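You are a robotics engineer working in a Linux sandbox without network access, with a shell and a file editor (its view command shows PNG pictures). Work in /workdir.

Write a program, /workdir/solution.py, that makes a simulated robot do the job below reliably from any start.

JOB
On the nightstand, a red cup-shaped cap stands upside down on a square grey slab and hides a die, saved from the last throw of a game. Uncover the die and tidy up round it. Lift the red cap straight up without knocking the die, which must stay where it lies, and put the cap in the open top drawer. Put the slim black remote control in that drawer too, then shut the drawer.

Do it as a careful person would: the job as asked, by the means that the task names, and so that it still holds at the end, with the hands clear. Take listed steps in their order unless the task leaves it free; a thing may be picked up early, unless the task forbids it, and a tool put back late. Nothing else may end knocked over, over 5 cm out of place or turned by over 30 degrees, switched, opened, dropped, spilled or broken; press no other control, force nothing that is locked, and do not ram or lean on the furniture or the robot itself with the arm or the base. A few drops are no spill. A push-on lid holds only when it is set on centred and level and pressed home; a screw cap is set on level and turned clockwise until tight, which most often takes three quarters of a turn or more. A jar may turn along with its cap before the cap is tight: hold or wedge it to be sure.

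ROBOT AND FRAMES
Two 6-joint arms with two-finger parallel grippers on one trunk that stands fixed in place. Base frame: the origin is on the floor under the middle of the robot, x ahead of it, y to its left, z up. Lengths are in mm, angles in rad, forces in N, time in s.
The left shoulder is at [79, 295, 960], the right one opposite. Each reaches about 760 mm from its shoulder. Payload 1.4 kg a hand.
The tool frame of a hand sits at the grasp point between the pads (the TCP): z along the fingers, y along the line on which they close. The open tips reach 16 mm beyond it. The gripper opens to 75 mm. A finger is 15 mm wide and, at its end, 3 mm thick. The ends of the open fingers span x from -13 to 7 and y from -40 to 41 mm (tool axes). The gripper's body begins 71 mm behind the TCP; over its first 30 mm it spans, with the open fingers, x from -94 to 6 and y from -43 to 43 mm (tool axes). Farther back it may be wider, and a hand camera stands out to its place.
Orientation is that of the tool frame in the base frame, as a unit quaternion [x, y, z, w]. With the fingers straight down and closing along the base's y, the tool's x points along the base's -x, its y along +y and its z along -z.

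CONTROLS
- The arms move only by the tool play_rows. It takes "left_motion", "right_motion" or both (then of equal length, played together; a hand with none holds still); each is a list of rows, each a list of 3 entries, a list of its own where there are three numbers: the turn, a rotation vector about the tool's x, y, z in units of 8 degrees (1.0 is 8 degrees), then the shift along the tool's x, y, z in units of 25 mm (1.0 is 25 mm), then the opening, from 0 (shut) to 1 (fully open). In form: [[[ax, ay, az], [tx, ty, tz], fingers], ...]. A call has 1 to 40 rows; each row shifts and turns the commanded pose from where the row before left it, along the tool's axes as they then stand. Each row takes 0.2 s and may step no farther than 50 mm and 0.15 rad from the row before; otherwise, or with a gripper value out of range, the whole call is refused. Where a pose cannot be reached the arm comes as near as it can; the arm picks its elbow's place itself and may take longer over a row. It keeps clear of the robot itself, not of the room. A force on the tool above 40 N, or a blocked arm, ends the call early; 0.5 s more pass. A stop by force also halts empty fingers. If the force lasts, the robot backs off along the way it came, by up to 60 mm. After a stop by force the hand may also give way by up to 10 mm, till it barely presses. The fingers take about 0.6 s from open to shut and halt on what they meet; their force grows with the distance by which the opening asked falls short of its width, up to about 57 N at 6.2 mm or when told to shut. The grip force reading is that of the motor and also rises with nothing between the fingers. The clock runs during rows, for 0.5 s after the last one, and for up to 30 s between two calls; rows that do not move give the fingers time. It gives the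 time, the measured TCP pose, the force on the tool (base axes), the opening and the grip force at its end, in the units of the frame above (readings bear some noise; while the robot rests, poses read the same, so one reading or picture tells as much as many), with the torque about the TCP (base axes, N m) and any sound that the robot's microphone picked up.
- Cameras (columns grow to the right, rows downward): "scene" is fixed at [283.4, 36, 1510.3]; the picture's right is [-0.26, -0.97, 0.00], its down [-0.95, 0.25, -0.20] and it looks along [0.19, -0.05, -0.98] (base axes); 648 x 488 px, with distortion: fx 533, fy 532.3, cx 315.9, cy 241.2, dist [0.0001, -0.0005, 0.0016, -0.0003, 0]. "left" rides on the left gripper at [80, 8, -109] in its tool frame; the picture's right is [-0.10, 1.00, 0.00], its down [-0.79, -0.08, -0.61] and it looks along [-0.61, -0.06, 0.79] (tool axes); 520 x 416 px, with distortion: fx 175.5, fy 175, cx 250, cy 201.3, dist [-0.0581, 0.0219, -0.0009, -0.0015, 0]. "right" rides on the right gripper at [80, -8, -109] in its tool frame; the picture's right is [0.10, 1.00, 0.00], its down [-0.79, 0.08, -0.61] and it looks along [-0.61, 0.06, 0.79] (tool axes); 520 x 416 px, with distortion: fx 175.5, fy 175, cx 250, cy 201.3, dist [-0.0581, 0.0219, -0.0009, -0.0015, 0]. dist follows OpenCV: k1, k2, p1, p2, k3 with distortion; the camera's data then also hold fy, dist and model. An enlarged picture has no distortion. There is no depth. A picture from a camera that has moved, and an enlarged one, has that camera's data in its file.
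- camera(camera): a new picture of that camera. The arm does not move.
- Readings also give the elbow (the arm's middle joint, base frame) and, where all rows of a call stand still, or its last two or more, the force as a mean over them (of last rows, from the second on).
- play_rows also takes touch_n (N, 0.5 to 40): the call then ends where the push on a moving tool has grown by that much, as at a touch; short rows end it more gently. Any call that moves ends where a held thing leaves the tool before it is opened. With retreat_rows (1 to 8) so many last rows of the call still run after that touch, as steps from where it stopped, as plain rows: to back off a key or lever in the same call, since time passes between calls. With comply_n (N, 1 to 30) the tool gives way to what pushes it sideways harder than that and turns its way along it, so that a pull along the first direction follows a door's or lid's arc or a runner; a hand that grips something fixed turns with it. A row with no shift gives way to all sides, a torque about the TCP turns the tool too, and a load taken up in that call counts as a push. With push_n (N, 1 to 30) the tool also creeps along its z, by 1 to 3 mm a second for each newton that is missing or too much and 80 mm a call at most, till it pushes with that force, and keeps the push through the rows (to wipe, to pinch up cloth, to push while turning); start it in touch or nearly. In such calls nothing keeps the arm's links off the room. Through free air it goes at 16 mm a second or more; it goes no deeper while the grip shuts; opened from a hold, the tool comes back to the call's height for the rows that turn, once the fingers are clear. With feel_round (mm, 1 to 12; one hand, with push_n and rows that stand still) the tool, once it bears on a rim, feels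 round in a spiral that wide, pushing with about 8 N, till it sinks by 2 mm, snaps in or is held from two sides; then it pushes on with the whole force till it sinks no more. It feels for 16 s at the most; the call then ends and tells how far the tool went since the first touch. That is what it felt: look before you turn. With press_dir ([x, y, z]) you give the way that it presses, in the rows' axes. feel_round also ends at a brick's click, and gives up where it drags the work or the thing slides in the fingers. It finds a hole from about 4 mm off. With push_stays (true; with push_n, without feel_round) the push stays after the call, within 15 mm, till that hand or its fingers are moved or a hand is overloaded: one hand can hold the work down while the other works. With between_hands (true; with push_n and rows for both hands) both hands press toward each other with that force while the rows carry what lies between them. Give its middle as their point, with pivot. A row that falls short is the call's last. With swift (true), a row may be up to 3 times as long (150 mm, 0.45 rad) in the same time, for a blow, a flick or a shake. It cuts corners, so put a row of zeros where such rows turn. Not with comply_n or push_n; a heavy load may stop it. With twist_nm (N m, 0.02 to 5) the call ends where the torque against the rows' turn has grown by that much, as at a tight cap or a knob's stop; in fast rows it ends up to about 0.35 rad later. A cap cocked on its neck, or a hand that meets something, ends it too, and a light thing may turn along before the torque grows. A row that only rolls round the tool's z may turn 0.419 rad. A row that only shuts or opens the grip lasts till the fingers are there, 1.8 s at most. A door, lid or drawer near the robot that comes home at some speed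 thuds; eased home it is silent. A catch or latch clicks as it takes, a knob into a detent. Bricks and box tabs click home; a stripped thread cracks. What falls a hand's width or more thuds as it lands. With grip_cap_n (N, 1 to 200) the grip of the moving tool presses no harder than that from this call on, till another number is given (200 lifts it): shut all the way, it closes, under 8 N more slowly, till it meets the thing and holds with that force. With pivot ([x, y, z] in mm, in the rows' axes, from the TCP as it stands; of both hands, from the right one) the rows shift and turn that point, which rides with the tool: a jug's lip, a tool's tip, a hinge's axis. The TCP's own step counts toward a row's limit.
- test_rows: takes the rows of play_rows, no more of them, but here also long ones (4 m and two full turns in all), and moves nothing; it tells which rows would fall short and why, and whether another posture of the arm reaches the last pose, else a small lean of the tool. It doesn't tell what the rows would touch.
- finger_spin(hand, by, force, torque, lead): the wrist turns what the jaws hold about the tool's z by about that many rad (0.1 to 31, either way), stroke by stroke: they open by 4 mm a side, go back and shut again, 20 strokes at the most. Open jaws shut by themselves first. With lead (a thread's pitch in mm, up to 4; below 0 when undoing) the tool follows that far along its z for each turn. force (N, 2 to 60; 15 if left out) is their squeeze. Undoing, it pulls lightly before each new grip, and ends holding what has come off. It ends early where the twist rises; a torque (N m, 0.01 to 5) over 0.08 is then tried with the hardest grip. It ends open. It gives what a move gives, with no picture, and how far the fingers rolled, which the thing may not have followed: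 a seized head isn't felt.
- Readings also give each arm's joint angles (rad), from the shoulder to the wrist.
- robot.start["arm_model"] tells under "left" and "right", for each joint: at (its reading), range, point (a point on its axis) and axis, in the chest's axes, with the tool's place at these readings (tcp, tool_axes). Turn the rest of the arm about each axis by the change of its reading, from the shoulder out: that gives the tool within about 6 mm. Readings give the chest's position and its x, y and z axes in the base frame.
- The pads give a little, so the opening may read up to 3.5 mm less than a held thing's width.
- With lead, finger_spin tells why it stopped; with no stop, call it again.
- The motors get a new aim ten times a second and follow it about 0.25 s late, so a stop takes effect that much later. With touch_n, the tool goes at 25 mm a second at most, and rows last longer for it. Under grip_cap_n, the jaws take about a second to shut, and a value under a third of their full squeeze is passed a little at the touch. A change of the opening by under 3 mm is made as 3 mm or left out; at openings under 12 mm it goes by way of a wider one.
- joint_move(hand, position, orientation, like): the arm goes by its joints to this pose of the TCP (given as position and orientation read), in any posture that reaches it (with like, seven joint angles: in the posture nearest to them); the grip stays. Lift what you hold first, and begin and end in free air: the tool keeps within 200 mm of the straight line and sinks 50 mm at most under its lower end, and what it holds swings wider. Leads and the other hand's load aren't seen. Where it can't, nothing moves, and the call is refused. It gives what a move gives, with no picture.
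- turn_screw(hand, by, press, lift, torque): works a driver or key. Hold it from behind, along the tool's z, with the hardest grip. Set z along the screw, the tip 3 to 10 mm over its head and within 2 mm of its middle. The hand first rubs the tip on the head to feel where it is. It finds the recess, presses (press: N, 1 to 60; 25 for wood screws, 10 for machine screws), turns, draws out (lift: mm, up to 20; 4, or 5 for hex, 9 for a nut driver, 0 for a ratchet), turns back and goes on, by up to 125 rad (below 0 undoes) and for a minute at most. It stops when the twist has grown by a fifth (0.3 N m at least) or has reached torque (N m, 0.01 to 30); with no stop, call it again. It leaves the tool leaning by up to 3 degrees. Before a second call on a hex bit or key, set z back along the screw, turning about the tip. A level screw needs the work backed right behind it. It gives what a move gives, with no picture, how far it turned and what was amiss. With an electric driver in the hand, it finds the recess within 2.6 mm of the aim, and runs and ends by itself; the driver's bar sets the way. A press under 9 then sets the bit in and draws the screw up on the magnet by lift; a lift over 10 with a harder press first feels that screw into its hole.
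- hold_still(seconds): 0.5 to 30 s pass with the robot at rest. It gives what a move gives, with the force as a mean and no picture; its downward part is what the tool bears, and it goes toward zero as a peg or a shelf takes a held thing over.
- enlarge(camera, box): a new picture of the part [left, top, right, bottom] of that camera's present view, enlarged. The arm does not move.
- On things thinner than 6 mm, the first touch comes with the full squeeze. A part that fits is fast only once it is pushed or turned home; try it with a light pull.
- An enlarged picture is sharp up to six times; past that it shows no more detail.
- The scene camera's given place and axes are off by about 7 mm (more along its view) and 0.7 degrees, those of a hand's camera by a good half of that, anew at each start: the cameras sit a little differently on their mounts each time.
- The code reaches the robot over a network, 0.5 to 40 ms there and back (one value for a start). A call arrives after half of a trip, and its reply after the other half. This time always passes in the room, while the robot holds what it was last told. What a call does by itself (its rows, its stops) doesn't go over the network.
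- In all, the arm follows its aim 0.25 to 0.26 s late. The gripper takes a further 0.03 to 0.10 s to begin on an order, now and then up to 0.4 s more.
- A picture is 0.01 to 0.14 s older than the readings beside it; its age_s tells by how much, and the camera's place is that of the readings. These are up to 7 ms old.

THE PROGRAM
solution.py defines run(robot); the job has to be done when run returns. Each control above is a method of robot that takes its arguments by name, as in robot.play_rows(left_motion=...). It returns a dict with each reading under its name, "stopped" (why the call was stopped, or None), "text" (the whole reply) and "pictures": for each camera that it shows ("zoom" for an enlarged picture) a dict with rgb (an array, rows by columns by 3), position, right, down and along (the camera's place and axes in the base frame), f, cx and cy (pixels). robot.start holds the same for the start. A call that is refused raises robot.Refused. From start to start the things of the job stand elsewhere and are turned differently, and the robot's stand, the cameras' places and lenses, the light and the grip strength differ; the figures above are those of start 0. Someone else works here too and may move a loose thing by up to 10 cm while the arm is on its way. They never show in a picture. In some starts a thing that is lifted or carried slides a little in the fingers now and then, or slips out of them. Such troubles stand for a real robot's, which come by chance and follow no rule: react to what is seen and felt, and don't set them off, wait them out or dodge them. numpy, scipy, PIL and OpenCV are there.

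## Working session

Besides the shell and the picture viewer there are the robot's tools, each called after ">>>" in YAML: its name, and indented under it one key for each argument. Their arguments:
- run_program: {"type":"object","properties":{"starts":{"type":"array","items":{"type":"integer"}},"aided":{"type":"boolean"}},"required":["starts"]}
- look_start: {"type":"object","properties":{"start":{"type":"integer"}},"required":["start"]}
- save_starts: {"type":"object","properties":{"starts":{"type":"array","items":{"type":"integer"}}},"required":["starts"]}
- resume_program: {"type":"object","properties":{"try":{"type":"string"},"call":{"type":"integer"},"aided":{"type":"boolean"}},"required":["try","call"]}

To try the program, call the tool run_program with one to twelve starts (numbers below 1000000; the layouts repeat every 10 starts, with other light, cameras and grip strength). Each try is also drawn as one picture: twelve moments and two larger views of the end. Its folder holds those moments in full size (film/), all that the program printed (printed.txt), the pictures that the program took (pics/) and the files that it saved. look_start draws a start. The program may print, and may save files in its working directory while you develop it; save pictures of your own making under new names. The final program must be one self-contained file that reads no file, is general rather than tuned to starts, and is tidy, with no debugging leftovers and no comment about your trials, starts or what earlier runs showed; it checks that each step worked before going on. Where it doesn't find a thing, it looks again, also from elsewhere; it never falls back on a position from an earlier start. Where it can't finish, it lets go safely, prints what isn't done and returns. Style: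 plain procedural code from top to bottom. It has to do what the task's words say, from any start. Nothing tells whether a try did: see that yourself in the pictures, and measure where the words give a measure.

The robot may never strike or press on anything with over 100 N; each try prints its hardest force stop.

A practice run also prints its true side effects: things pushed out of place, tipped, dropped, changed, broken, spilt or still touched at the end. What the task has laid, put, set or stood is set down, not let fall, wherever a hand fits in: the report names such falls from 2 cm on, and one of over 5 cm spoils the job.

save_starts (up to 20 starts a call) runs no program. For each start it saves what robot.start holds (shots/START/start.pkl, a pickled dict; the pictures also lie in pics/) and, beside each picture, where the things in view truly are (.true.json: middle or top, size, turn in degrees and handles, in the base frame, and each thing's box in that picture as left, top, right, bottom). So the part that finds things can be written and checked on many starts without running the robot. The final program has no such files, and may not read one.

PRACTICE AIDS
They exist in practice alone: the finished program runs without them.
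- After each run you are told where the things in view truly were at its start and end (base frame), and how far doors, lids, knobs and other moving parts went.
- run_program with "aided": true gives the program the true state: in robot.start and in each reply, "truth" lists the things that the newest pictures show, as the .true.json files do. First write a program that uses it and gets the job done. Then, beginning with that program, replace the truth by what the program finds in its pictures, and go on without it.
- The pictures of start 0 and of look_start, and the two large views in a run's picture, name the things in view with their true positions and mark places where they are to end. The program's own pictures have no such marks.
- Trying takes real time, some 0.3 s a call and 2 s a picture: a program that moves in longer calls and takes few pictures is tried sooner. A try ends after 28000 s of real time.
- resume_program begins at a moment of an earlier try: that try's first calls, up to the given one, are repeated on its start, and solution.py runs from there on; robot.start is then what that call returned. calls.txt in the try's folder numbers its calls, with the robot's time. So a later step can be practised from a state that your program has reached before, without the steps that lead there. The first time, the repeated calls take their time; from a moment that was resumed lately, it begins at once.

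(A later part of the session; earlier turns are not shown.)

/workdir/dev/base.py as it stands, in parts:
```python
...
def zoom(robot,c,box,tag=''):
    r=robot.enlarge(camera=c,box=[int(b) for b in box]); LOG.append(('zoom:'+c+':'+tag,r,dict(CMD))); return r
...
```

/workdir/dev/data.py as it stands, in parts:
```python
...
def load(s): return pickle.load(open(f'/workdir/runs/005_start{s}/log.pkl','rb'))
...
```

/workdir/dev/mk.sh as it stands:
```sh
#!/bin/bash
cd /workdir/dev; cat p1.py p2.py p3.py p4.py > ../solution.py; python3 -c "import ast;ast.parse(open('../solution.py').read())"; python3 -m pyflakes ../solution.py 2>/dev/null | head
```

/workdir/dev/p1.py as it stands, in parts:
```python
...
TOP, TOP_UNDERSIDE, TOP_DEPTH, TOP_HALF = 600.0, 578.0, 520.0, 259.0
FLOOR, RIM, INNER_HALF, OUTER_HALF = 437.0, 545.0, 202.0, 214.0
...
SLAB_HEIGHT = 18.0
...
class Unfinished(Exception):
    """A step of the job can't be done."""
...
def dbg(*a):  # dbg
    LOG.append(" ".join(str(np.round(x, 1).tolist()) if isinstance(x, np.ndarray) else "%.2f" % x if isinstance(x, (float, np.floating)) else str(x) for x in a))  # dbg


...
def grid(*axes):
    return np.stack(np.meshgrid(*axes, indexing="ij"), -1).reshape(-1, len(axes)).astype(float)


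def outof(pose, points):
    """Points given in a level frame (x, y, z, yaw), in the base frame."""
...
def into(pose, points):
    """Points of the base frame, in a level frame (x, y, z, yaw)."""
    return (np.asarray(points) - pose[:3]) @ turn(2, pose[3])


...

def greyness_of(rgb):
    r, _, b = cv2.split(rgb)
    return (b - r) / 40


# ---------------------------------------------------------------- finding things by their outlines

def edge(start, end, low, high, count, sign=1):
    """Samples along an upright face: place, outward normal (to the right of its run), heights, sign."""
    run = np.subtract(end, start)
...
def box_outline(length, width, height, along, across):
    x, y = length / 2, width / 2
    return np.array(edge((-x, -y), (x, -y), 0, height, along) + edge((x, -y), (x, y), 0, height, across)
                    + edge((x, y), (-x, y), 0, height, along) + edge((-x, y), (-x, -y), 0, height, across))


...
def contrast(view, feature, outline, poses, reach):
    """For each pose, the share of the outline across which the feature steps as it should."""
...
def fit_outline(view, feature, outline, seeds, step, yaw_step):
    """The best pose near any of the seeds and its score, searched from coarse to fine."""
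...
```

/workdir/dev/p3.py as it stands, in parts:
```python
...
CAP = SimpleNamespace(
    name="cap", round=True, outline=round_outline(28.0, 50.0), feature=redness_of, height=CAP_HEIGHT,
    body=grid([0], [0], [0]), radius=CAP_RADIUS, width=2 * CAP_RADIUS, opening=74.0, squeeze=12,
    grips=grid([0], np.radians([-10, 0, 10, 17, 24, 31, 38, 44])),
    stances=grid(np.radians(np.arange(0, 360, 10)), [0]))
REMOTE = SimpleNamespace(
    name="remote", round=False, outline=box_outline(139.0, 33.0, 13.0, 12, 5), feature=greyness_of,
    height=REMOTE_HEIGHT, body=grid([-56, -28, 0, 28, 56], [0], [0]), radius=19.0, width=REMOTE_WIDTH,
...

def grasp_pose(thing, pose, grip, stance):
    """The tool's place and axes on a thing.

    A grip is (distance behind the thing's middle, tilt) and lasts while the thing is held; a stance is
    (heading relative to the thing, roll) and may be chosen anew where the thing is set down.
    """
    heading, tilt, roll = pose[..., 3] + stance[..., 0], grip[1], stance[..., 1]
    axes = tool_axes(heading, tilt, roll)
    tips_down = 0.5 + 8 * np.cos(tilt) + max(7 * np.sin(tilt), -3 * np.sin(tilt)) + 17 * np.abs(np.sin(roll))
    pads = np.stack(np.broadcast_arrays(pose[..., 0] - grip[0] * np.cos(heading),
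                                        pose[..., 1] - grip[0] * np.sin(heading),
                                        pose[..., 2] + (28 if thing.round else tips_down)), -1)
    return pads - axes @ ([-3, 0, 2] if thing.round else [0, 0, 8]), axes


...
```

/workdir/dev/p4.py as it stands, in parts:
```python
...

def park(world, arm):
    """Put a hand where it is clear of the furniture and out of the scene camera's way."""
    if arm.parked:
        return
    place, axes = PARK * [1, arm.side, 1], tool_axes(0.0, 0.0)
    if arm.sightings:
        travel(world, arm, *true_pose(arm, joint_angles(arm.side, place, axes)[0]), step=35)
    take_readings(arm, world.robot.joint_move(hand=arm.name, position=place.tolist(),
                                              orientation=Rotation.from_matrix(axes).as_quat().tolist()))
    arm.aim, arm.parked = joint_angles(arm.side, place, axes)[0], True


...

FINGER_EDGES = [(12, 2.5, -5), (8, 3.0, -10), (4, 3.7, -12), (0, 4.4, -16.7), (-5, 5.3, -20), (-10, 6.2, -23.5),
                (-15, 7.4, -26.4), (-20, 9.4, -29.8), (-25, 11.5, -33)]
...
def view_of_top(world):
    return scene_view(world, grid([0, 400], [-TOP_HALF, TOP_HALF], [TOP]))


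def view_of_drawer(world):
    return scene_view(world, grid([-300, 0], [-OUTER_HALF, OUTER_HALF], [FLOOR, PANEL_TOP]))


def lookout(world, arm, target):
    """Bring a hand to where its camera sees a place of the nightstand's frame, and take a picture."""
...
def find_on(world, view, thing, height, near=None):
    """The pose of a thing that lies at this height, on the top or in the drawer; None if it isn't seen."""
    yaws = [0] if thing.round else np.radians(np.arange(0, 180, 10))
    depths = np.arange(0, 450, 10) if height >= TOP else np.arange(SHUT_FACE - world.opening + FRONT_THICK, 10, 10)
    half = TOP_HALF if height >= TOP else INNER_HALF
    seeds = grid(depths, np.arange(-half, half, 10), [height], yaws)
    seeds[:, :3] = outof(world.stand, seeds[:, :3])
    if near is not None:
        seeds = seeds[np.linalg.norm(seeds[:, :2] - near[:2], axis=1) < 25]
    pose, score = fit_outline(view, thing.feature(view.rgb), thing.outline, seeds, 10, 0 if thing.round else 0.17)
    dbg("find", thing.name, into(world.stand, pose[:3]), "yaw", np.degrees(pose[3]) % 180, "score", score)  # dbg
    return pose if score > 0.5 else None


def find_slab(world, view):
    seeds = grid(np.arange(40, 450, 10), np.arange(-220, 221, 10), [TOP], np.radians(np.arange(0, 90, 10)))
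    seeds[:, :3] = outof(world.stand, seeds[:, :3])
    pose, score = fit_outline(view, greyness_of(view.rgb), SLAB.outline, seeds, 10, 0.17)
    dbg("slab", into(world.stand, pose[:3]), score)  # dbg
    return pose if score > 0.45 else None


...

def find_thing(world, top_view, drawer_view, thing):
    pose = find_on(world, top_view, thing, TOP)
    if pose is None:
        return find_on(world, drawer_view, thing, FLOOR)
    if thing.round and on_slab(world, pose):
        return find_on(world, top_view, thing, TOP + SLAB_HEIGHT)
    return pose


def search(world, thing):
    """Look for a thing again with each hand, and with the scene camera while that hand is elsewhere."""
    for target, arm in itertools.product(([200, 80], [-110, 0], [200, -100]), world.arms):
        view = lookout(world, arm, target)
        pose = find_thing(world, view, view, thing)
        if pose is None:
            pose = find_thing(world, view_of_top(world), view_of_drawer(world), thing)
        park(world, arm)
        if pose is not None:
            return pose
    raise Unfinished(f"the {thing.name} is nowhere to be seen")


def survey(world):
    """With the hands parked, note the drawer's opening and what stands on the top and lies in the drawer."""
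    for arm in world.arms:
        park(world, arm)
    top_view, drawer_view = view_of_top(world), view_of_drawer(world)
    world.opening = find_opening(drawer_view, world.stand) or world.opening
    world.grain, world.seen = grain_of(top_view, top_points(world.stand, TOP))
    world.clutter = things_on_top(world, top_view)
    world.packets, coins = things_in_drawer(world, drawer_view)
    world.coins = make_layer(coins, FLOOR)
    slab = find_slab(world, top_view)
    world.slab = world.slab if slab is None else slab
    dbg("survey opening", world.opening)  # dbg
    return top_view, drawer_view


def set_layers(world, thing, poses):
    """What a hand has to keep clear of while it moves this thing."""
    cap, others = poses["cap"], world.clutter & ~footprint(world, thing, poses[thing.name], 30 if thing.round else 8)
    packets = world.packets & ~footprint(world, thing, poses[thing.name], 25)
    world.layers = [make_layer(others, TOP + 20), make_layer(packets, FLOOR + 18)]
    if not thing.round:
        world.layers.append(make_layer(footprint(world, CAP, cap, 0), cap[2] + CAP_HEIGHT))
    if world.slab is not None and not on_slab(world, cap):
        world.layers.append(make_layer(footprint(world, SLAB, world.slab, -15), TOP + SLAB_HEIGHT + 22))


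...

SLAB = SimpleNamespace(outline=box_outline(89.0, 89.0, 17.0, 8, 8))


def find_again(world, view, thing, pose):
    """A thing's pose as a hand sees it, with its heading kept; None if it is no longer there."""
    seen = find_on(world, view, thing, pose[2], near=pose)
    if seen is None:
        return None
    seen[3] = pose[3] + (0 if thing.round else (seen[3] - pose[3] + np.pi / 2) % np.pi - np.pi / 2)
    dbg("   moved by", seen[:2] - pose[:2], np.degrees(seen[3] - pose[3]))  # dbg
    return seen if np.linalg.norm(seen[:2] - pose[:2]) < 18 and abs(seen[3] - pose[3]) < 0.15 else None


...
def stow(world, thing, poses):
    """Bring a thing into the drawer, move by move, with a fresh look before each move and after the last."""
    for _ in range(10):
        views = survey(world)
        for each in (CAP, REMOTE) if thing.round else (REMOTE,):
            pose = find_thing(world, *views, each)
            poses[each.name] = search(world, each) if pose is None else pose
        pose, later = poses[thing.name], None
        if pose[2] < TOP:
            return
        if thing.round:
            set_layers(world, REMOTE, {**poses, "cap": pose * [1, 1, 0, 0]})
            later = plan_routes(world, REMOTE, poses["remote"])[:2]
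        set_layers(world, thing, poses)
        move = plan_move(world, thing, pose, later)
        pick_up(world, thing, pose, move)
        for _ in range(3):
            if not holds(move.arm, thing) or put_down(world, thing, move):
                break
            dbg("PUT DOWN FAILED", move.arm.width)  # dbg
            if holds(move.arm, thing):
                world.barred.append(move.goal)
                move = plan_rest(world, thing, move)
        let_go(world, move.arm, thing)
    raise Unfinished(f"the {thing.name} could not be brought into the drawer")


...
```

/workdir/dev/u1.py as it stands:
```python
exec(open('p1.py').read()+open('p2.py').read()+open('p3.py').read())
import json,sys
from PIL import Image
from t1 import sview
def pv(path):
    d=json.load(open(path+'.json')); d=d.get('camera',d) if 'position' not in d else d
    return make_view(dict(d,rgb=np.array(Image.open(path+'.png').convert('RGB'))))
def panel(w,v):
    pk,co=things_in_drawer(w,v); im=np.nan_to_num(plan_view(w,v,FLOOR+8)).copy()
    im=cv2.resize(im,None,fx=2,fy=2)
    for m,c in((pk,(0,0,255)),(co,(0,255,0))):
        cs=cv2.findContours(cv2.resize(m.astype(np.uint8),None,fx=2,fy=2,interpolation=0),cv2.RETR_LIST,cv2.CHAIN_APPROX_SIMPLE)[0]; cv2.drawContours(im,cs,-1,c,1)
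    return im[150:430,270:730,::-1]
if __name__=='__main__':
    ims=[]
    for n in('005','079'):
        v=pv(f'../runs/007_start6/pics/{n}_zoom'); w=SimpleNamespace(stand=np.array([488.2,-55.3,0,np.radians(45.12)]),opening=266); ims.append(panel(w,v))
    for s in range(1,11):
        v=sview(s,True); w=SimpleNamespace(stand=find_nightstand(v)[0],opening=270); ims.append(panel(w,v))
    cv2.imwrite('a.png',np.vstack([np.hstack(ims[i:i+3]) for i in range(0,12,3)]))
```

```bash
cd /workdir/dev && python3 - <<'E'
s=open('p1.py').read()
s=s.replace('''def greyness_of(rgb):
    r, _, b = cv2.split(rgb)
    return (b - r) / 40
''','''def greyness_of(rgb):
    r, _, b = cv2.split(rgb)
    return (b - r) / 40


def light_greyness_of(rgb):
    r, _, b = cv2.split(rgb)
    return 2 * np.clip(b / np.nanmedian(r), 0, 1) * np.clip((b / (r + 1) - 0.5) / 0.25, 0, 1)
''')
open('p1.py','w').write(s)
s=open('p3.py').read()
s=s.replace('''

def grasp_pose(''','''SLAB = SimpleNamespace(outline=box_outline(89.0, 89.0, 17.0, 8, 8))


def grasp_pose(''',1)
open('p3.py','w').write(s)
s=open('p4.py').read()
s=s.replace('''SLAB = SimpleNamespace(outline=box_outline(89.0, 89.0, 17.0, 8, 8))


''','')
a=s.index('def find_slab'); b=s.index('def find_thing')
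s=s[:a]+'''def follow_slab(world, view):
    """Look for the slab round where it last was."""
    seeds = grid(np.arange(-110, 111, 10), np.arange(-110, 111, 10), [0], np.radians(np.arange(0, 90, 10)))
    seeds += [*world.slab[:2], TOP, 0]
    pose, score = fit_outline(view, light_greyness_of(view.rgb), SLAB.outline, seeds, 10, 0.17)
    dbg("slab", into(world.stand, pose[:3]), score)  # dbg
    if score > 0.5:
        world.slab = pose


def on_slab(world, pose):
    """Whether the cap is on the slab, as it is until the slab has first been seen."""
    return world.slab is None or np.abs(into(world.slab, pose[:3])[:2]).max() < 45


'''+s[b:]
s=s.replace('''    slab = find_slab(world, top_view)
    world.slab = world.slab if slab is None else slab
''','''    if world.slab is not None:
        follow_slab(world, top_view)
''')
s=s.replace("if world.slab is not None and not on_slab(world, cap):","if not on_slab(world, cap):")
s=s.replace('''    survey(world)
    for arm in world.arms:
        for target''','''    views = survey(world)
    for arm in world.arms:
        for target''')
s=s.replace('''                break
        park(world, arm)

''','''                break
        park(world, arm)
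    world.slab = whereabouts(world, views, CAP)

''')
s=s.replace('''def search(world, thing):
    """Look for a thing again with each hand, and with the scene camera while that hand is elsewhere."""
    for target, arm in itertools.product(([200, 80], [-110, 0], [200, -100]), world.arms):
        view = lookout(world, arm, target)
        pose = find_thing(world, view, view, thing)
        if pose is None:
            pose = find_thing(world, view_of_top(world), view_of_drawer(world), thing)
        park(world, arm)
        if pose is not None:
            return pose
    raise Unfinished(f"the {thing.name} is nowhere to be seen")
''','''def whereabouts(world, views, thing):
    """A thing's pose in the survey's views; failing that, as a hand sees it, or the scene camera past that hand."""
    pose = find_thing(world, *views, thing)
    for target, arm in itertools.product(([200, 80], [-110, 0], [200, -100]), world.arms):
        if pose is not None:
            break
        view = lookout(world, arm, target)
        pose = find_thing(world, view, view, thing)
        if pose is None:
            pose = find_thing(world, view_of_top(world), view_of_drawer(world), thing)
        park(world, arm)
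    if pose is None:
        raise Unfinished(f"the {thing.name} is nowhere to be seen")
    return pose
''')
s=s.replace('''            pose = find_thing(world, *views, each)
            poses[each.name] = search(world, each) if pose is None else pose
''','''            poses[each.name] = whereabouts(world, views, each)
''')
open('p4.py','w').write(s)
E
./mk.sh; cat > lg.sh <<'E'
#!/bin/bash
# compact log
grep -v -e '^travel .* room 20$' -e '^survey' -e '^slab' -e '   lift' $1/dbg.txt | sed 's/ shift .*//; s/ lead .*//; s/\.00\b//g; s/ yaw 0 / /' | cut -c1-150
E
chmod +x lg.sh; ./lg.sh ../runs/009_start11
```

```text
stand [564.0, -32.7] 44.29 0.47 opening 269
mount left [0.6, 4.4, -3.2] 0.75
look left (204, 212) surprise [-11.2, 18.3, -5.0] [2.6, 4.0, 1.3]
mount right [0.4, -4.4, 2.0] 0.83
look right (102, 109) surprise [-9.2, 15.2, -3.6] [0.5, -2.1, 0.4]
find cap [140.6, 173.3, 600.0] score 0.95
find remote [245.5, 104.9, 600.0] yaw 115.42 score 0.92
plan cap risk 2.08 left d 0 tilt 24 final [-78.0, 20.0, 437.0]
   uvz [140.6, 173.3, 600.0] head 330 roll 0 reach 92.18 room 42.35
   uvz [70.0, 75.0, 600.0] head 334.29 roll 0 reach 38.51 room 67.57
look left (173, 181) surprise [3.3, 0.4, 0.1] [0.1, 0.1, 0.2]
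find cap [135.0, 164.3, 600.0] score 0.66
   moved by [2.2, -10.4] 0
look left (103, 108) surprise [0.1, 0.4, 0.5] [-0.2, 0.1, -0.0]
find cap [135.9, 167.9, 600.0] score 0.51
   moved by [-1.8, 3.1] 0
settle [2.6, -0.6, 3.2]
find cap [141.0, 168.8, 600.0] score 0.57
   moved by [3.0, 4.3] 0
gripped 52 [5.0, -0.1, 3.0]
look left (89, 97) surprise [-1.1, 1.0, -1.0] [0.1, 0.0, -0.2]
settle [-1.5, 0.1, -0.5]
   lower [1.9, -2.3, 11.0] held 0 F [3.2, -1.9, 0.6]
   lower [1.3, 1.6, 7.0] held 0 F [-9.9, 5.0, 4.3]
   lower [-2.6, 1.0, 1.7] held 0 F [-6.0, 3.2, 2.6]
   lower [3.1, -2.5, 0.7] held 2.91 F [-0.3, -0.1, 2.2]
   lower [1.4, 1.0, -3.2] held 0 F [-0.4, 0.0, 0.9]
   lower [-2.9, -1.0, -7.9] held 0 F [-9.2, 5.6, 5.6]
   lower [-1.2, 1.1, -12.2] held 0 F [-6.1, 3.4, 3.1]
   lower [1.4, -1.3, -12.5] held 3.76 F [-5.8, 3.9, 4.2]
   lower [2.1, -1.2, -13.4] held 6.85 F [-5.0, 1.6, 7.1]
   lower [1.6, -2.2, -13.7] held 10.49 F [2.3, -1.9, 5.1]
find cap [60.6, 91.3, 600.0] score 0.90
find remote [245.4, 104.9, 600.0] yaw 115.28 score 0.93
plan cap risk 1.68 right d 0 tilt 44 final [-78.0, 20.0, 437.0]
   uvz [60.6, 91.3, 600.0] head 40 roll 0 reach 38.86 room 45.74
   uvz [-78.0, 20.0, 437.0] head 354.29 roll 0 reach 43.27 room 21.49
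look right (77, 94) surprise [0.9, -2.2, 0.1] [-0.8, 0.1, -0.3]
find cap [60.4, 91.7, 600.0] score 0.85
   moved by [-0.4, 0.1] 0
look right (55, 64) surprise [0.4, -0.7, 1.7] [0.1, 0.1, 0.4]
find cap [61.8, 91.4, 600.0] score 0.79
   moved by [1.2, 0.8] 0
settle [1.4, -1.7, 0.1]
find cap [61.1, 90.7, 600.0] score 0.57
   moved by [-0.1, -1.0] 0
gripped 53.80 [-1.7, -3.4, -4.7]
look right (37, 37) surprise [-0.4, 4.3, -0.4] [0.0, -0.2, -0.4]
settle [1.2, -0.8, 1.8]
   lower [0.5, -0.7, 7.0] held 0 F [-1.2, -1.4, 2.1]
   lower [1.8, 0.1, 3.9] held 0 F [-3.1, -0.1, 4.5]
   lower [-0.5, -1.3, -0.3] held 0 F [-3.2, -1.5, 5.0]
   lower [0.7, -0.6, -3.4] held 0 F [-2.4, -1.1, 4.1]
   lower [1.1, 0.5, -6.9] held 0 F [-3.8, -2.4, 6.8]
   lower [4.0, 1.0, -6.7] held 4.18 F [-5.6, -2.2, 10.3]
   lower [5.1, 3.3, -7.2] held 7.72 F [-2.8, -1.9, 7.5]
find cap [142.5, 154.4, 600.0] score 0.10
find cap [-69.8, 15.1, 437.0] score 0.75
find remote [245.5, 104.7, 600.0] yaw 115.53 score 0.93
find remote [245.5, 104.9, 600.0] yaw 115.40 score 0.93
plan remote risk 1.60 left d 0 tilt 44 final [-142.0, 60.0, 437.0]
   uvz [245.5, 104.9, 600.0] head 295.40 roll -9 reach 21.56 room 18.85
   uvz [-142.0, 60.0, 437.0] head 269.29 roll 0 reach 12.62 room 10.36
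look left (129, 145) surprise [-3.7, -3.0, 0.9] [0.0, 0.3, 0.0]
find remote [245.4, 108.5, 600.0] yaw 116.38 score 0.68
   moved by [-2.6, 2.5] 0.98
look left (64, 72) surprise [-4.0, -3.0, 0.3] [0.0, 0.1, -0.6]
find remote [244.2, 104.2, 600.0] yaw 115.71 score 0.74
   moved by [2.2, -3.9] -0.67
settle [-0.2, 0.2, -0.1]
find remote [246.3, 102.8, 600.0] yaw 115.78 score 0.62
   moved by [2.4, 0.4] 0.07
gripped 34.60 [2.8, 0.7, 1.8]
look left no match
settle [1.1, 1.2, 0.4]
   lower [-0.4, -0.1, 7.7] held 0 F [-4.2, 4.6, 6.1]
   lower [5.2, -3.2, 9.1] held 5.44 F [-4.5, 4.2, 7.8]
   lower [3.7, -4.0, 8.5] held 8.79 F [3.7, -3.9, -3.8]
   lower [3.5, -3.4, 6.9] held 11.27 F [-0.3, 1.2, 2.9]
   lower [2.6, -4.7, 8.1] held 16.44 F [-7.9, 7.7, 12.3]
   lower [3.6, -4.4, 9.2] held 21.49 F [1.9, -1.9, -2.7]
find remote [224.3, -54.4, 600.0] yaw 138.96 score 0.49
find remote [-147.6, 56.9, 437.0] yaw 88.65 score 0.57
stroke right 0 from 270 to 0 uvz [4.8, -93.5, 544.2] z [7.9, -2.1, -5.7] room 14.32
   push left 269.39 off [1.9, 0.4] F 2.60 0 False
   push left 245.86 off [2.2, -1.4] F 5.95 0 False
   push left 215.05 off [2.5, -1.3] F 4.54 0 False
   push left 185.59 off [2.9, -1.8] F 5.68 0 False
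   push left 155.12 off [3.2, -3.5] F 5.89 0 False
   push left 127.07 off [3.1, -4.0] F 4.39 0 False
   push left 97.44 off [3.9, -4.4] F 7.95 0 False
   push left 67.67 off [4.5, -4.9] F 9.46 0 False
   push left 37.26 off [4.8, -4.3] F 8.16 0 False
   push left 30.77 off [4.2, -4.1] F 11.39 0 False
   push left 23.57 off [4.3, -3.9] F 7.88 0 False
   push left 18.13 off [4.3, -3.6] F 3.95 0 False
   push left 9.49 off [5.1, -3.8] F 6.39 0 False
SOUND 307.90 heard: thud
   push left -3.04 off [7.7, 2.6] F 3.05 0 True
   push left -3.54 off [5.9, -1.4] F 13.01 5.50 True
   push left -4.91 off [2.7, -6.3] F 13.92 10.13 True
   push left -4.77 off [-1.0, -10.5] F 12.98 16.27 True
opening felt 0 seen 33
```

```bash
cd /workdir/dev && cat > u6.py <<'E'
exec(open('u1.py').read().split("if __name__")[0])
import glob
from col import truth,frame
O=box_outline(139.0, 33.0, 13.0, 12, 5)
def blackness_of(rgb):
    r,_,b=cv2.split(rgb)
    return (b-r)/70-0.9*np.log(r+15)
C=pickle.load(open('tv.pkl','rb'))
def fit(v,st,f,h,seeds):
    seeds=seeds.copy(); seeds[:, :3] = outof(st, seeds[:, :3])
    p,sc=fit_outline(v, f(v.rgb), O, seeds, 10, 0.17)
    sides=[contrast(v,f(v.rgb),O[k],p[None],3)[0] for k in(np.s_[:12],np.s_[17:29])]
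    return p,'%s %.2f/%.2f'%(into(st,p[:3])[:2].round(1),sc,min(sides))
Y=np.radians(np.arange(0,180,10))
for s,v,st in C[:15]+C[15::3]:
    seeds=grid(np.arange(0,450,10),np.arange(-259,259,10),[TOP],Y); out=[]
    for f in(greyness_of,blackness_of):
        p,t=fit(v,st,f,TOP,seeds); far=np.linalg.norm(seeds[:,:2]-into(st,p[:3])[:2],axis=1)>90
        out+=[t,fit(v,st,f,TOP,seeds[far])[1].split('] ')[1]]
    print(str(s)[-8:],*out,sep=' | ')
for run,i in(('007_start6',10),('009_start11',11)):
    z=sorted(glob.glob(f'../runs/{run}/pics/*zoom.png')); st=C[i][2]
    for n in(z[1],z[-2]):
        v=pv(n[:-4]); print(n,[fit(v,st,f,FLOOR,grid(np.arange(-220,10,10),np.arange(-202,202,10),[FLOOR],Y))[1] for f in(greyness_of,blackness_of)])
E
python3 u6.py
```

```text
1 | [247.6 102.4] 0.83/0.87 | 0.47/0.00 | [247.4 102.5] 0.84/0.90 | 0.45/0.01
2 | [181.4  93.1] 0.87/0.93 | 0.46/-0.00 | [181.   93.1] 0.82/0.88 | 0.44/0.01
3 | [207.9  74.4] 0.83/0.86 | 0.46/-0.00 | [207.5  74.4] 0.79/0.83 | 0.44/0.02
4 | [167.5  76.9] 0.86/0.92 | 0.51/0.03 | [166.3  76.7] 0.85/0.89 | 0.49/0.05
5 | [296.5  84.1] 0.92/0.94 | 0.47/-0.00 | [296.4  84.2] 0.90/0.91 | 0.45/0.02
6 | [236.2 130.3] 0.81/0.86 | 0.39/-0.02 | [236.  130.2] 0.78/0.83 | 0.36/0.49
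7 | [161.1  41.5] 0.81/0.84 | 0.47/-0.00 | [161.   41.6] 0.80/0.81 | 0.46/0.02
8 | [260.2  64.4] 0.89/0.93 | 0.46/0.00 | [260.   64.5] 0.86/0.90 | 0.44/0.02
9 | [302.8  81.6] 0.90/0.92 | 0.47/0.01 | [302.6  81.6] 0.88/0.90 | 0.45/0.02
10 | [189.4  57.8] 0.83/0.81 | 0.50/-0.00 | [187.   57.3] 0.82/0.79 | 0.48/0.00
7_start6 | [237.  131.3] 0.90/0.92 | 0.43/-0.03 | [236.8 131.3] 0.88/0.89 | 0.42/-0.00
_start11 | [245.5 104.7] 0.92/0.93 | 0.49/-0.01 | [245.1 104.6] 0.93/0.95 | 0.48/0.02
_start12 | [174.1  93.2] 0.91/0.92 | 0.51/0.01 | [173.7  93.5] 0.90/0.88 | 0.50/0.01
_start15 | [298.2  85.7] 0.86/0.88 | 0.45/-0.00 | [298.  86.] 0.90/0.88 | 0.44/-0.01
after | [237.  131.2] 0.90/0.92 | 0.43/-0.02 | [236.7 131.3] 0.88/0.89 | 0.41/-0.00
11 | [246.5 105. ] 0.89/0.92 | 0.48/0.00 | [246.1 105.2] 0.89/0.94 | 0.48/0.02
14 | [166.1  75.4] 0.76/0.83 | 0.46/0.00 | [165.8  75.5] 0.80/0.83 | 0.44/0.02
17 | [159.7  42.1] 0.68/0.73 | 0.44/0.67 | [159.6  42. ] 0.73/0.71 | 0.47/0.60
20 | [188.1  60.1] 0.89/0.93 | 0.49/-0.00 | [187.8  60. ] 0.91/0.94 | 0.49/-0.00
23 | [209.5  74.5] 0.70/0.70 | 0.60/0.40 | [209.3  74.5] 0.73/0.73 | 0.60/0.42
26 | [238.5 133. ] 0.89/0.89 | 0.47/-0.01 | [238.4 133.1] 0.90/0.92 | 0.47/0.01
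29 | [302.3  80.6] 0.80/0.83 | 0.46/0.01 | [302.2  80.7] 0.85/0.89 | 0.45/0.03
32 | [171.3  94.2] 0.63/0.65 | 0.57/0.45 | [172.   94.3] 0.69/0.74 | 0.56/0.66
35 | [303.5  95.2] 0.86/0.90 | 0.65/0.45 | [303.4  95.1] 0.87/0.88 | 0.59/0.36
38 | [256.2  66.4] 0.84/0.89 | 0.56/0.56 | [256.2  66.3] 0.84/0.89 | 0.53/0.48
../runs/007_start6/pics/005_zoom.png ['[-20.9 145.2] 0.30/-0.12', '[-74.1 189.2] 0.34/-0.02']
../runs/007_start6/pics/127_zoom.png ['[-65.7  -9.8] 0.50/0.42', '[-65.9  -8.7] 0.60/0.32']
../runs/009_start11/pics/005_zoom.png ['[-149.8  165.4] 0.43/0.40', '[-149.4  166.1] 0.41/0.28']
../runs/009_start11/pics/190_zoom.png ['[-147.7   56.7] 0.57/0.50', '[-147.5   57.1] 0.80/0.81']
```

```bash
cd /workdir/dev && python3 - <<'E'
s=open('p1.py').read()
s=s.replace('''def greyness_of(rgb):
    r, _, b = cv2.split(rgb)
    return (b - r) / 40
''','''def blackness_of(rgb):
    r, _, b = cv2.split(rgb)
    return (b - r) / 70 - 0.9 * np.log(r + 15)
''')
open('p1.py','w').write(s)
s=open('p3.py').read()
s=s.replace("feature=greyness_of","feature=blackness_of")
open('p3.py','w').write(s)
s=open('p4.py').read()
s=s.replace('''"""The pose of a thing that lies at this height, on the top or in the drawer; None if it isn't seen."""''','''"""The likeliest pose of a thing that lies at this height, on the top or in the drawer, and its score."""''')
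s=s.replace('''    pose, score = fit_outline(view, thing.feature(view.rgb), thing.outline, seeds, 10, 0 if thing.round else 0.17)
''','''    feature = thing.feature(view.rgb)
    pose, score = fit_outline(view, feature, thing.outline, seeds, 10, 0 if thing.round else 0.17)
    if near is None:
        score = min(score, *(0.15 + contrast(view, feature, side, pose[None], 3)[0]
                             for side in np.split(thing.outline, 2)))
''')
s=s.replace("    return pose if score > 0.5 else None\n\n\ndef follow_slab","    return pose, score\n\n\ndef follow_slab")
a=s.index('def find_thing'); b=s.index('def whereabouts')
s=s[:a]+'''def find_thing(world, top_view, drawer_view, thing):
    pose, score = max(find_on(world, top_view, thing, TOP), find_on(world, drawer_view, thing, FLOOR),
                      key=lambda found: found[1])
    if thing.round and pose[2] == TOP and on_slab(world, pose):
        pose, score = find_on(world, top_view, thing, TOP + SLAB_HEIGHT)
    return pose if score > SEEN_ENOUGH else None


'''+s[b:]
s=s.replace('''    seen = find_on(world, view, thing, pose[2], near=pose)
    if seen is None:
''','''    seen, score = find_on(world, view, thing, pose[2], near=pose)
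    if score < SEEN_ENOUGH:
''')
s=s.replace("FINGER_EDGES = [","SEEN_ENOUGH = 0.5\nFINGER_EDGES = [")
s=s.replace("    if score > 0.5:\n        world.slab","    if score > SEEN_ENOUGH:\n        world.slab")
s=s.replace('''    dbg("find", thing.name''','''    score > 0.45 and dbg("find", thing.name''')
open('p4.py','w').write(s)
E
./mk.sh; cat > lg.py <<'E'
import sys,re
for d in sys.argv[1:]:
    print('==',d); out=[]; prev=''
    L=[l.rstrip() for l in open(d+'/dbg.txt')]
    for i,l in enumerate(L):
        nxt=L[i+1] if i+1<len(L) else ''
        if re.match(r'travel .* room 20$|survey|slab|mount',l): continue
        if l.startswith('   lift') and nxt.startswith('   lift'): continue
        if l.startswith('   lower') and nxt.startswith('   lower'): continue
        if l.startswith('   push') and nxt.startswith('   push'): continue
        if l.startswith('find') and nxt.startswith('   moved'): prev=l.split('score')[1]; continue
        if l.startswith('   moved'): l+=' s'+prev
        l=re.sub(r' shift .*| lead .*| F \[.*| yaw 0\.00| roll 0\.00','',l); l=re.sub(r'\.00?\b(?!\d)','',l); l=l.replace(', ',' ').replace('surprise ','').strip()
        if l==(out[-1] if out else ''): continue
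        out.append(l)
    s=''
    for l in out: s+=('\n' if re.match('plan|stroke|gripped|CUT|PUT',l) else '; ')+l
    print(s)
E
```

```text
(no output)
```

>>> run_program:
  starts: [22,25,17]

```text
start 22: the program ran to its end; ended at 352 s after 189 calls; force stops 0; side effects: none; picture: runs/010_start22/film.png
truly, at the start (base frame, mm): lid middle [660.0, 140.0, 644.0], turned 90.0 degrees; top nightstand drawer compartment top [454.0, -37.0, 437.0], turned -90.0 degrees; television remote middle [697.0, 57.0, 607.0], turned -85.0 degrees; top nightstand drawer middle [455.0, -37.0, 469.0], slid to 270.0 (shut 0.0, open 330.0); handheld console middle [721.0, -126.0, 611.0], turned 92.0 degrees; handheld console left thumb stick middle [744.0, -202.0, 623.0], turned to -0.0 degrees (shut 0.0, open 20.0); handheld console power button middle [701.0, -51.0, 620.0], slid to -0.0 (shut 0.0, open 2.0); oat bar middle [456.0, -134.0, 445.0], turned -84.0 degrees; oat bar middle [374.0, -130.0, 445.0], turned -91.0 degrees; oat bar middle [532.0, -127.0, 445.0], turned -87.0 degrees; handheld console right thumb stick middle [739.0, -50.0, 623.0], turned to -0.0 degrees (shut 0.0, open 20.0); remote quieter button middle [658.0, 53.0, 616.0], slid to -0.0 (shut 0.0, open 2.0); remote louder button middle [681.0, 55.0, 616.0], slid to -0.0 (shut 0.0, open 2.0); plaster model base middle [660.0, 140.0, 609.0], turned 90.0 degrees; remote source button middle [704.0, 58.0, 616.0], slid to -0.0 (shut 0.0, open 2.0); quarter middle [349.0, 118.0, 438.0], turned -73.0 degrees
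truly, at the end (base frame, mm): lid middle [648.0, -12.0, 463.0], turned -3.0 degrees; television remote middle [731.0, 37.0, 446.0], turned -136.0 degrees; top nightstand drawer middle [725.0, -37.0, 469.0], slid to -0.0 (shut 0.0, open 330.0); die middle [660.0, 140.0, 626.0], turned 90.0 degrees
truly, parts that move: top nightstand drawer slides from 0 (shut) to 330 (open) mm: 270 at the start, -0 to 270 on the way, -0 at the end; handheld console left thumb stick turns from 0 (shut) to 20 (open) degrees: -0 at the start, -0 to -0 on the way, -0 at the end; handheld console power button slides from 0 (shut) to 2 (open) mm: -0 at the start, -0 to -0 on the way, -0 at the end; handheld console right thumb stick turns from 0 (shut) to 20 (open) degrees: -0 at the start, -0 to -0 on the way, -0 at the end; remote quieter button slides from 0 (shut) to 2 (open) mm: -0 at the start, -0 to -0 on the way, -0 at the end; remote louder button slides from 0 (shut) to 2 (open) mm: -0 at the start, -0 to -0 on the way, -0 at the end; remote source button slides from 0 (shut) to 2 (open) mm: -0 at the start, -0 to -0 on the way, -0 at the end; remote power button slides from 0 (shut) to 2 (open) mm: -0 at the start, -0 to -0 on the way, -0 at the end

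start 25: the program ran to its end; ended at 313 s after 178 calls; force stops 0; side effects: none; picture: runs/010_start25/film.png
truly, at the start (base frame, mm): lid middle [360.0, 110.0, 644.0], turned 180.0 degrees; top nightstand drawer compartment top [537.0, -96.0, 437.0], turned 0.0 degrees; television remote middle [452.0, 269.0, 607.0], turned 17.0 degrees; top nightstand drawer middle [537.0, -96.0, 469.0], slid to 270.0 (shut 0.0, open 330.0); plaster model base middle [360.0, 110.0, 609.0], turned 180.0 degrees; remote quieter button middle [464.0, 232.0, 616.0], slid to -0.0 (shut 0.0, open 2.0); remote louder button middle [457.0, 254.0, 616.0], slid to -0.0 (shut 0.0, open 2.0); remote source button middle [450.0, 275.0, 616.0], slid to -0.0 (shut 0.0, open 2.0); remote power button middle [443.0, 297.0, 616.0], slid to -0.0 (shut 0.0, open 2.0); handheld console right thumb stick middle [550.0, 189.0, 623.0], turned to -0.0 degrees (shut 0.0, open 20.0); handheld console power button middle [551.0, 151.0, 620.0], slid to -0.0 (shut 0.0, open 2.0); handheld console middle [626.0, 171.0, 611.0], turned -178.0 degrees; handheld console left thumb stick middle [702.0, 194.0, 623.0], turned to -0.0 degrees (shut 0.0, open 20.0); quarter middle [382.0, -202.0, 438.0], turned 17.0 degrees; quarter middle [381.0, -159.0, 438.0], turned 75.0 degrees; dime middle [421.0, -202.0, 438.0], turned 48.0 degrees
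truly, at the end (base frame, mm): lid middle [519.0, 83.0, 463.0], turned 73.0 degrees; television remote middle [479.0, 174.0, 446.0], turned 88.0 degrees; top nightstand drawer middle [537.0, 174.0, 469.0], slid to 0.0 (shut 0.0, open 330.0); die middle [360.0, 110.0, 626.0], turned 180.0 degrees; plaster model base middle [360.0, 110.0, 609.0], turned 180.0 degrees; handheld console right thumb stick middle [550.0, 189.0, 623.0], turned to -0.0 degrees (shut 0.0, open 20.0); handheld console power button middle [551.0, 151.0, 620.0], slid to -0.0 (shut 0.0, open 2.0); headphones middle [700.0, 440.0, 1035.0], turned -145.0 degrees
truly, parts that move: top nightstand drawer slides from 0 (shut) to 330 (open) mm: 270 at the start, 0 to 270 on the way, 0 at the end; remote quieter button slides from 0 (shut) to 2 (open) mm: -0 at the start, -0 to -0 on the way, -0 at the end; remote louder button slides from 0 (shut) to 2 (open) mm: -0 at the start, -0 to -0 on the way, -0 at the end; remote source button slides from 0 (shut) to 2 (open) mm: -0 at the start, -0 to -0 on the way, -0 at the end; remote power button slides from 0 (shut) to 2 (open) mm: -0 at the start, -0 to -0 on the way, -0 at the end; handheld console right thumb stick turns from 0 (shut) to 20 (open) degrees: -0 at the start, -0 to -0 on the way, -0 at the end; handheld console power button slides from 0 (shut) to 2 (open) mm: -0 at the start, -0 to -0 on the way, -0 at the end; handheld console left thumb stick turns from 0 (shut) to 20 (open) degrees: -0 at the start, -0 to -0 on the way, -0 at the end

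start 17: the program ran to its end; ended at 374 s after 198 calls; force stops 0; side effects: none; picture: runs/010_start17/film.png
truly, at the start (base frame, mm): lid middle [610.0, 140.0, 644.0], turned 90.0 degrees; top nightstand drawer compartment top [404.0, -37.0, 437.0], turned -90.0 degrees; television remote middle [633.0, 5.0, 607.0], turned 132.0 degrees; top nightstand drawer middle [405.0, -37.0, 469.0], slid to 270.0 (shut 0.0, open 330.0); plaster model base middle [610.0, 140.0, 609.0], turned 90.0 degrees; remote power button middle [611.0, -15.0, 616.0], slid to -0.0 (shut 0.0, open 2.0); remote source button middle [628.0, 0.0, 616.0], slid to -0.0 (shut 0.0, open 2.0); remote louder button middle [645.0, 16.0, 616.0], slid to -0.0 (shut 0.0, open 2.0); handheld console power button middle [651.0, -51.0, 620.0], slid to -0.0 (shut 0.0, open 2.0); remote quieter button middle [662.0, 31.0, 616.0], slid to -0.0 (shut 0.0, open 2.0); handheld console middle [671.0, -126.0, 611.0], turned 92.0 degrees; quarter middle [385.0, 118.0, 438.0], turned -154.0 degrees; quarter middle [341.0, 119.0, 438.0], turned -15.0 degrees; handheld console right thumb stick middle [689.0, -50.0, 623.0], turned to -0.0 degrees (shut 0.0, open 20.0); quarter middle [427.0, 118.0, 438.0], turned -65.0 degrees; quarter middle [299.0, 118.0, 438.0], turned -73.0 degrees
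truly, at the end (base frame, mm): lid middle [666.0, -17.0, 463.0], turned 51.0 degrees; television remote middle [597.0, 38.0, 446.0], turned 178.0 degrees; top nightstand drawer middle [675.0, -37.0, 469.0], slid to -0.0 (shut 0.0, open 330.0); die middle [610.0, 140.0, 626.0], turned 90.0 degrees
truly, parts that move: top nightstand drawer slides from 0 (shut) to 330 (open) mm: 270 at the start, -0 to 270 on the way, -0 at the end; remote power button slides from 0 (shut) to 2 (open) mm: -0 at the start, -0 to -0 on the way, -0 at the end; remote source button slides from 0 (shut) to 2 (open) mm: -0 at the start, -0 to -0 on the way, -0 at the end; remote louder button slides from 0 (shut) to 2 (open) mm: -0 at the start, -0 to -0 on the way, -0 at the end; handheld console power button slides from 0 (shut) to 2 (open) mm: -0 at the start, -0 to -0 on the way, -0 at the end; remote quieter button slides from 0 (shut) to 2 (open) mm: -0 at the start, -0 to -0 on the way, -0 at the end; handheld console right thumb stick turns from 0 (shut) to 20 (open) degrees: -0 at the start, -0 to -0 on the way, -0 at the end; handheld console left thumb stick turns from 0 (shut) to 20 (open) degrees: -0 at the start, -0 to -0 on the way, -0 at the end
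```

```bash
cd /workdir && python3 dev/lg.py runs/010_start22 runs/010_start25 runs/010_start17
```

```text
== runs/010_start22
; stand [524.7 -40.7] -0.03 0.45 opening 275; look left (130 151) [4.6 -0.8 -1.4] [1.2 -0.3 -0.2]; look right (123 131) [1.2 -14.8 5.5] [0.8 0.1 1]; find cap [145 177.3 600] score 0.93; find cap [140.3 176 618] score 0.93; find cap [145 177.3 600] score 0.94; find cap [140.4 176.1 618] score 0.94; find remote [177.4 91.9 600] yaw 5.29 score 0.89
plan cap risk 2.15 left d 0 tilt 44 final [-148 20 437]; uvz [140.4 176.1 618] head 340 reach 39.54 room 45.78; uvz [-148 20 437] head 249.97 reach 44.74 room 19.27; look left (68 86) [2.7 -0.6 -1.4] [-0.3 0.1 -0.1]; moved by [0.5 -1.1] 0 s 0.96; look left (44 55) [0.4 0.4 0.2] [0.1 0.1 0]; moved by [1.3 0] 0 s 0.94; settle [0.6 -0.2 1.3]; moved by [5.3 0.4] 0 s 0.60
gripped 54.20 [1.7 -2.2 3.2]; lift [0.8 -0.1 43.6] 54.50; look left no match; settle [-1.4 0.1 -1.3]; lower [1.6 -3.7 0.7] held 7.53; find cap [-151.1 20.6 437] score 0.97; find remote [177.6 92.1 600] yaw 5.30 score 0.89; find remote [177.3 92 600] yaw 5.29 score 0.89
plan remote risk 2.15 left d 45 tilt 44 final [-76 76 437]; uvz [177.3 92 600] head 5.29 roll 9 reach 17.88 room 19.13; uvz [95 75 600] head 329.97 reach 87.42 room 46.66; look left (89 102) [0.2 1.1 -1.8] [0.4 0 -0.4]; moved by [0 -0] -0.32 s 0.88; look left (41 46) [-0.6 0.5 -0.7] [0.3 0.3 0.3]; moved by [0 0.2] 0.54 s 0.86; settle [0.1 -0.2 0.3]; moved by [5.4 -0.4] 0.76 s 0.80
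gripped 35.20 [-1.2 0.8 -0]; lift [-1.1 0.1 31] 34.50; look left (57 62) [-3.6 -2.1 -0.9] [-0.3 -0.1 -0.3]; settle [-0.6 1.6 -2.2]; lower [3.7 -1.2 2.2] held 7.16; find remote [100.7 70.3 600] yaw 150.31 score 0.87
plan remote risk 1.35 left d -25 tilt 44 final [-76 76 437]; uvz [100.7 70.3 600] head 330.31 reach 13.75 room 17.85; uvz [-76 76 437] head 314.97 reach 41.06 room 14.53; look left (124 160) [3 0.2 1] [0.2 -0 0.3]; moved by [1.1 -0] 0.97 s 0.60; look left (57 64) [-0.7 -0.6 -0.4] [0.2 0 0.4]; moved by [-6 3.1] 0.59 s 0.70; settle [0.5 -0.4 -0.5]; moved by [2.1 -0.7] 1.22 s 0.64
gripped 33.50 [1.1 -0.7 0.2]; lift [-2.5 1.2 27.1] 33.50; look left no match; settle [-1.2 1.2 -0.8]; lower [5 -4 0.1] held 8.08; find remote [-70.4 68.9 437] yaw 133.76 score 0.63
stroke right 44 from 276 to 101.68 uvz [44 -78 551] z [0 0 -10] room 26.47; push left 98.72 off [-12.5 -0.3] F 15.10 0 False; opening felt 98.72 seen 102
stroke left 0 from 102 to 0 uvz [6.7 188 456.3] z [7.1 0 -7.1] room 22.66; push left 14.49 off [7.6 -11.3] F 6.40 0 False; SOUND 326.60 heard: thud; push left -6 off [9.7 -11.7] F 10.60 15.85 True; opening felt 0 seen 36
== runs/010_start25
; stand [561 -41.4] 89.34 0.45 opening 270; look left (189 218) [26.3 -13.3 2.2] [-0.4 -2.2 -1.6]; look right (158 186) [27.2 -17.3 -5.6] [-1.9 -0.6 1.2]; find cap [139.6 179.5 600] score 0.89; find cap [136.8 176.7 618] score 0.89; find cap [139.6 179.5 600] score 0.87; find cap [136.6 176.7 618] score 0.87; find remote [295.7 85.4 600] yaw 107.09 score 0.85
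plan cap risk 1.33 right d 0 tilt 44 final [-157 20 437]; uvz [136.6 176.7 618] head 60 reach 143.67 room 45.78; uvz [-157 20 437] head 309.34 reach 33.35 room 16.19; look right (69 76) [1.3 -2.4 -0.6] [-0.3 0.1 0.5]; moved by [0.9 0.2] 0 s 0.90; look right (58 59) [0.1 -1.3 -1] [-0.2 0.1 0.1]; moved by [0.4 0.6] 0 s 0.87; settle [-1.1 -0.3 0.4]; moved by [1 2.9] 0 s 0.66
gripped 53.20 [-1.4 -0.5 -0.1]; lift [1.5 -0.9 39.8] 53.20; look right no match; settle [-0.5 -2.1 -0.9]; lower [4.2 1 -4.2] held 7.96; find cap [-161.6 14.9 437] score 0.92; find remote [295.7 85.3 600] yaw 106.93 score 0.85; find remote [295.6 85.2 600] yaw 106.96 score 0.85
plan remote risk 1.01 left d 0 tilt 10 final [-69 60 437]; uvz [295.6 85.2 600] head 286.96 reach 120.66 room 44.67; uvz [45 100 600] head 359.34 reach 46.60 room 45.63; look left (154 187) [1.1 -2.4 1.1] [-0.4 0.1 0.4]; moved by [0.6 0.1] 0.31 s 0.87; look left (106 129) [0.1 0.2 0.8] [-0 -0.2 0.1]; moved by [-0.2 -0.3] -0.18 s 0.87; settle [0.3 -0.1 0.3]; moved by [0.6 -0.4] -0.23 s 0.87
gripped 33.20 [3.2 -0.5 0.3]; lift [-0.2 -0.8 29.5] 33.20; look left (69 85) [-0.2 5.2 -4.3] [1.2 0.1 -0.3]; settle [1.2 0.9 -1.2]; lower [1.1 -1 -0.1] held 8; find remote [44.2 100.1 600] yaw 179.06 score 0.86
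plan remote risk 0.50 right d -25 tilt 20 final [-69 60 437]; uvz [44.2 100.1 600] head 359.06 reach 52.43 room 46.13; uvz [-69 60 437] head 359.34 reach 19.87 room 19.43; look right (134 145) [1 1.1 1.7] [0.6 -0.9 -0.3]; moved by [-1 -0.7] 0.35 s 0.78; look right (55 63) [-0.9 0.3 0.3] [0.1 0.2 0.3]; moved by [1.8 -0.4] 0.27 s 0.93; settle [0.4 0.5 0.1]; moved by [0.5 0] 0 s 0.92
gripped 33.20 [-1.1 -1.3 -1.5]; lift [-0.7 2.7 33] 33.20; look right (62 71) [0.1 3.2 3] [0.2 0.1 0.2]; settle [-0.7 -0.7 -1.6]; lower [1.1 2.6 -1.1] held 9.36; find remote [-70.9 53.7 437] yaw 177.49 score 0.71
stroke right 0 from 269 to 0 uvz [6.6 191 456.3] z [6.8 -1.8 -7.1] room 31.91; push left 12.45 off [5.7 -5.1] F 4.99 0 False; SOUND 287.60 heard: thud; push left -8.34 off [9.8 -8.3] F 9.90 15.62 True; opening felt 0 seen 37
== runs/010_start17
; stand [474.2 -35.4] -0.55 0.80 opening 272; look left (179 203) [1.7 -1.7 1.4] [0.7 -3.2 2.9]; look right (171 187) [2.3 3 0] [-1.2 -1.8 1.5]; find cap [146.6 183.7 600] score 0.92; find cap [135.8 178.1 618] score 0.92; find cap [146.4 183.7 600] score 0.93; find cap [135.9 178.2 618] score 0.92; find remote [159.9 42.8 600] yaw 41.98 score 0.83
plan cap risk 1.51 left d 0 tilt 44 final [-80 20 437]; uvz [135.9 178.2 618] head 350 reach 77.20 room 46.33; uvz [-80 20 437] head 309.45 reach 48.71 room 21.71; look left (57 62) [0.6 -1.7 -1] [-0.3 0.1 0]; moved by [0.6 -0.6] 0 s 0.96; look left (21 22) [-1.4 1.6 0.3] [-0 0.1 0]; moved by [1.1 0.7] 0 s 0.95; settle [0.8 0.7 0.3]; moved by [1.3 1.8] 0 s 0.78
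gripped 53.40 [2.4 1.1 2.1]; lift [-0.4 1 40.1] 53.40; look left (39 43) [0.6 3.5 -0.3] [0.4 -0.3 -0.2]; settle [-1.9 -0.8 -0.6]; lower [5.1 -4.6 2.1] held 8.09; find cap [-76.9 19 437] score 0.82; find remote [159.9 42.7 600] yaw 41.93 score 0.83; find remote [160.1 42.8 600] yaw 41.98 score 0.83
plan remote risk 1.42 right d 56 tilt 37 final [-152 68 437]; uvz [160.1 42.8 600] head 41.98 reach 32.50 room 12.63; uvz [-152 68 437] head 89.45 reach 58 room 14.75; look right (116 123) [0.1 -2.2 0.2] [-0.1 0.2 -0.2]; moved by [-0.6 -0.1] -0.13 s 0.77; look right (35 42) [-1.1 0.7 -1.3] [-0.1 0.6 0.1]; moved by [-2.5 -2.3] 0.39 s 0.77; settle [-1.4 0.8 -0.4]; moved by [-1.5 -2] -0.41 s 0.77
gripped 33.30 [-1.5 1 -0.1]; lift [-8.1 -3.4 23.8] 33.30
CUT 148.80 stopped in row 1 (right hand): the held thing left the tool; the commanded pose is now the measured one t_elbow: [305.9 -190.1 1045.9] right joints allow a turn about the tool's z of: [2.269 -1.745] chest position: [-0.1 0.2 960] chest axes: [[1 0 0] [0 1 0] [0 0 1]] stopped in row 1 (right hand): the held thing left the tool; the commanded pose is now the measured one
PUT DOWN FAILED 9.40; find remote [149.4 33.3 600] yaw 46.52 score 0.81
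plan remote risk 1.11 right d 56 tilt 37 final [-152 68 437]; uvz [149.4 33.3 600] head 46.52 reach 42.32 room 20.76; uvz [-152 68 437] head 89.45 reach 57.38 room 14.75; look right (104 113) [0.7 -0.5 1.5] [-0 -0.5 -0.2]; moved by [-1.5 -1.8] 0.55 s 0.75; look right (33 39) [-0.3 2.1 -0.1] [-0.1 0.2 0.4]; moved by [-1.4 -1.6] -0.04 s 0.74; settle [-0.1 0.8 0.7]; moved by [-1.6 -3] -0.33 s 0.76
gripped 33.30 [1.2 2 1]; lift [-0.2 -0.9 29.3] 33.30; look right no match; settle [-0.8 -0.7 1.7]; lower [2.2 4.1 1.5] held 7.89; find remote [-146.6 74.2 437] yaw 87.88 score 0.67
stroke right 44 from 272 to 100.21 uvz [44 2 551] z [0 0 -10] room 25.04; push left 101.18 off [-8.7 -1.4] F 9.78 0 False; opening felt 101.18 seen 117
stroke right 0 from 117 to 43.88 uvz [11.2 -93 549.5] z [4.2 0 -9.1] room 32.48; push left 45.80 off [-6.9 -10.1] F 6.71 0 False; opening felt 45.80 seen 24
stroke right 0 from 45.80 to 0 uvz [6.7 -138 456.3] z [7.1 0 -7.1] room 27.12; push left 8.65 off [-8.6 -13.8] F 2.30 0 False; SOUND 349.60 heard: thud; push left -5.44 off [-8.8 -16.1] F 8.51 16.59 True; opening felt 0 seen 25
```

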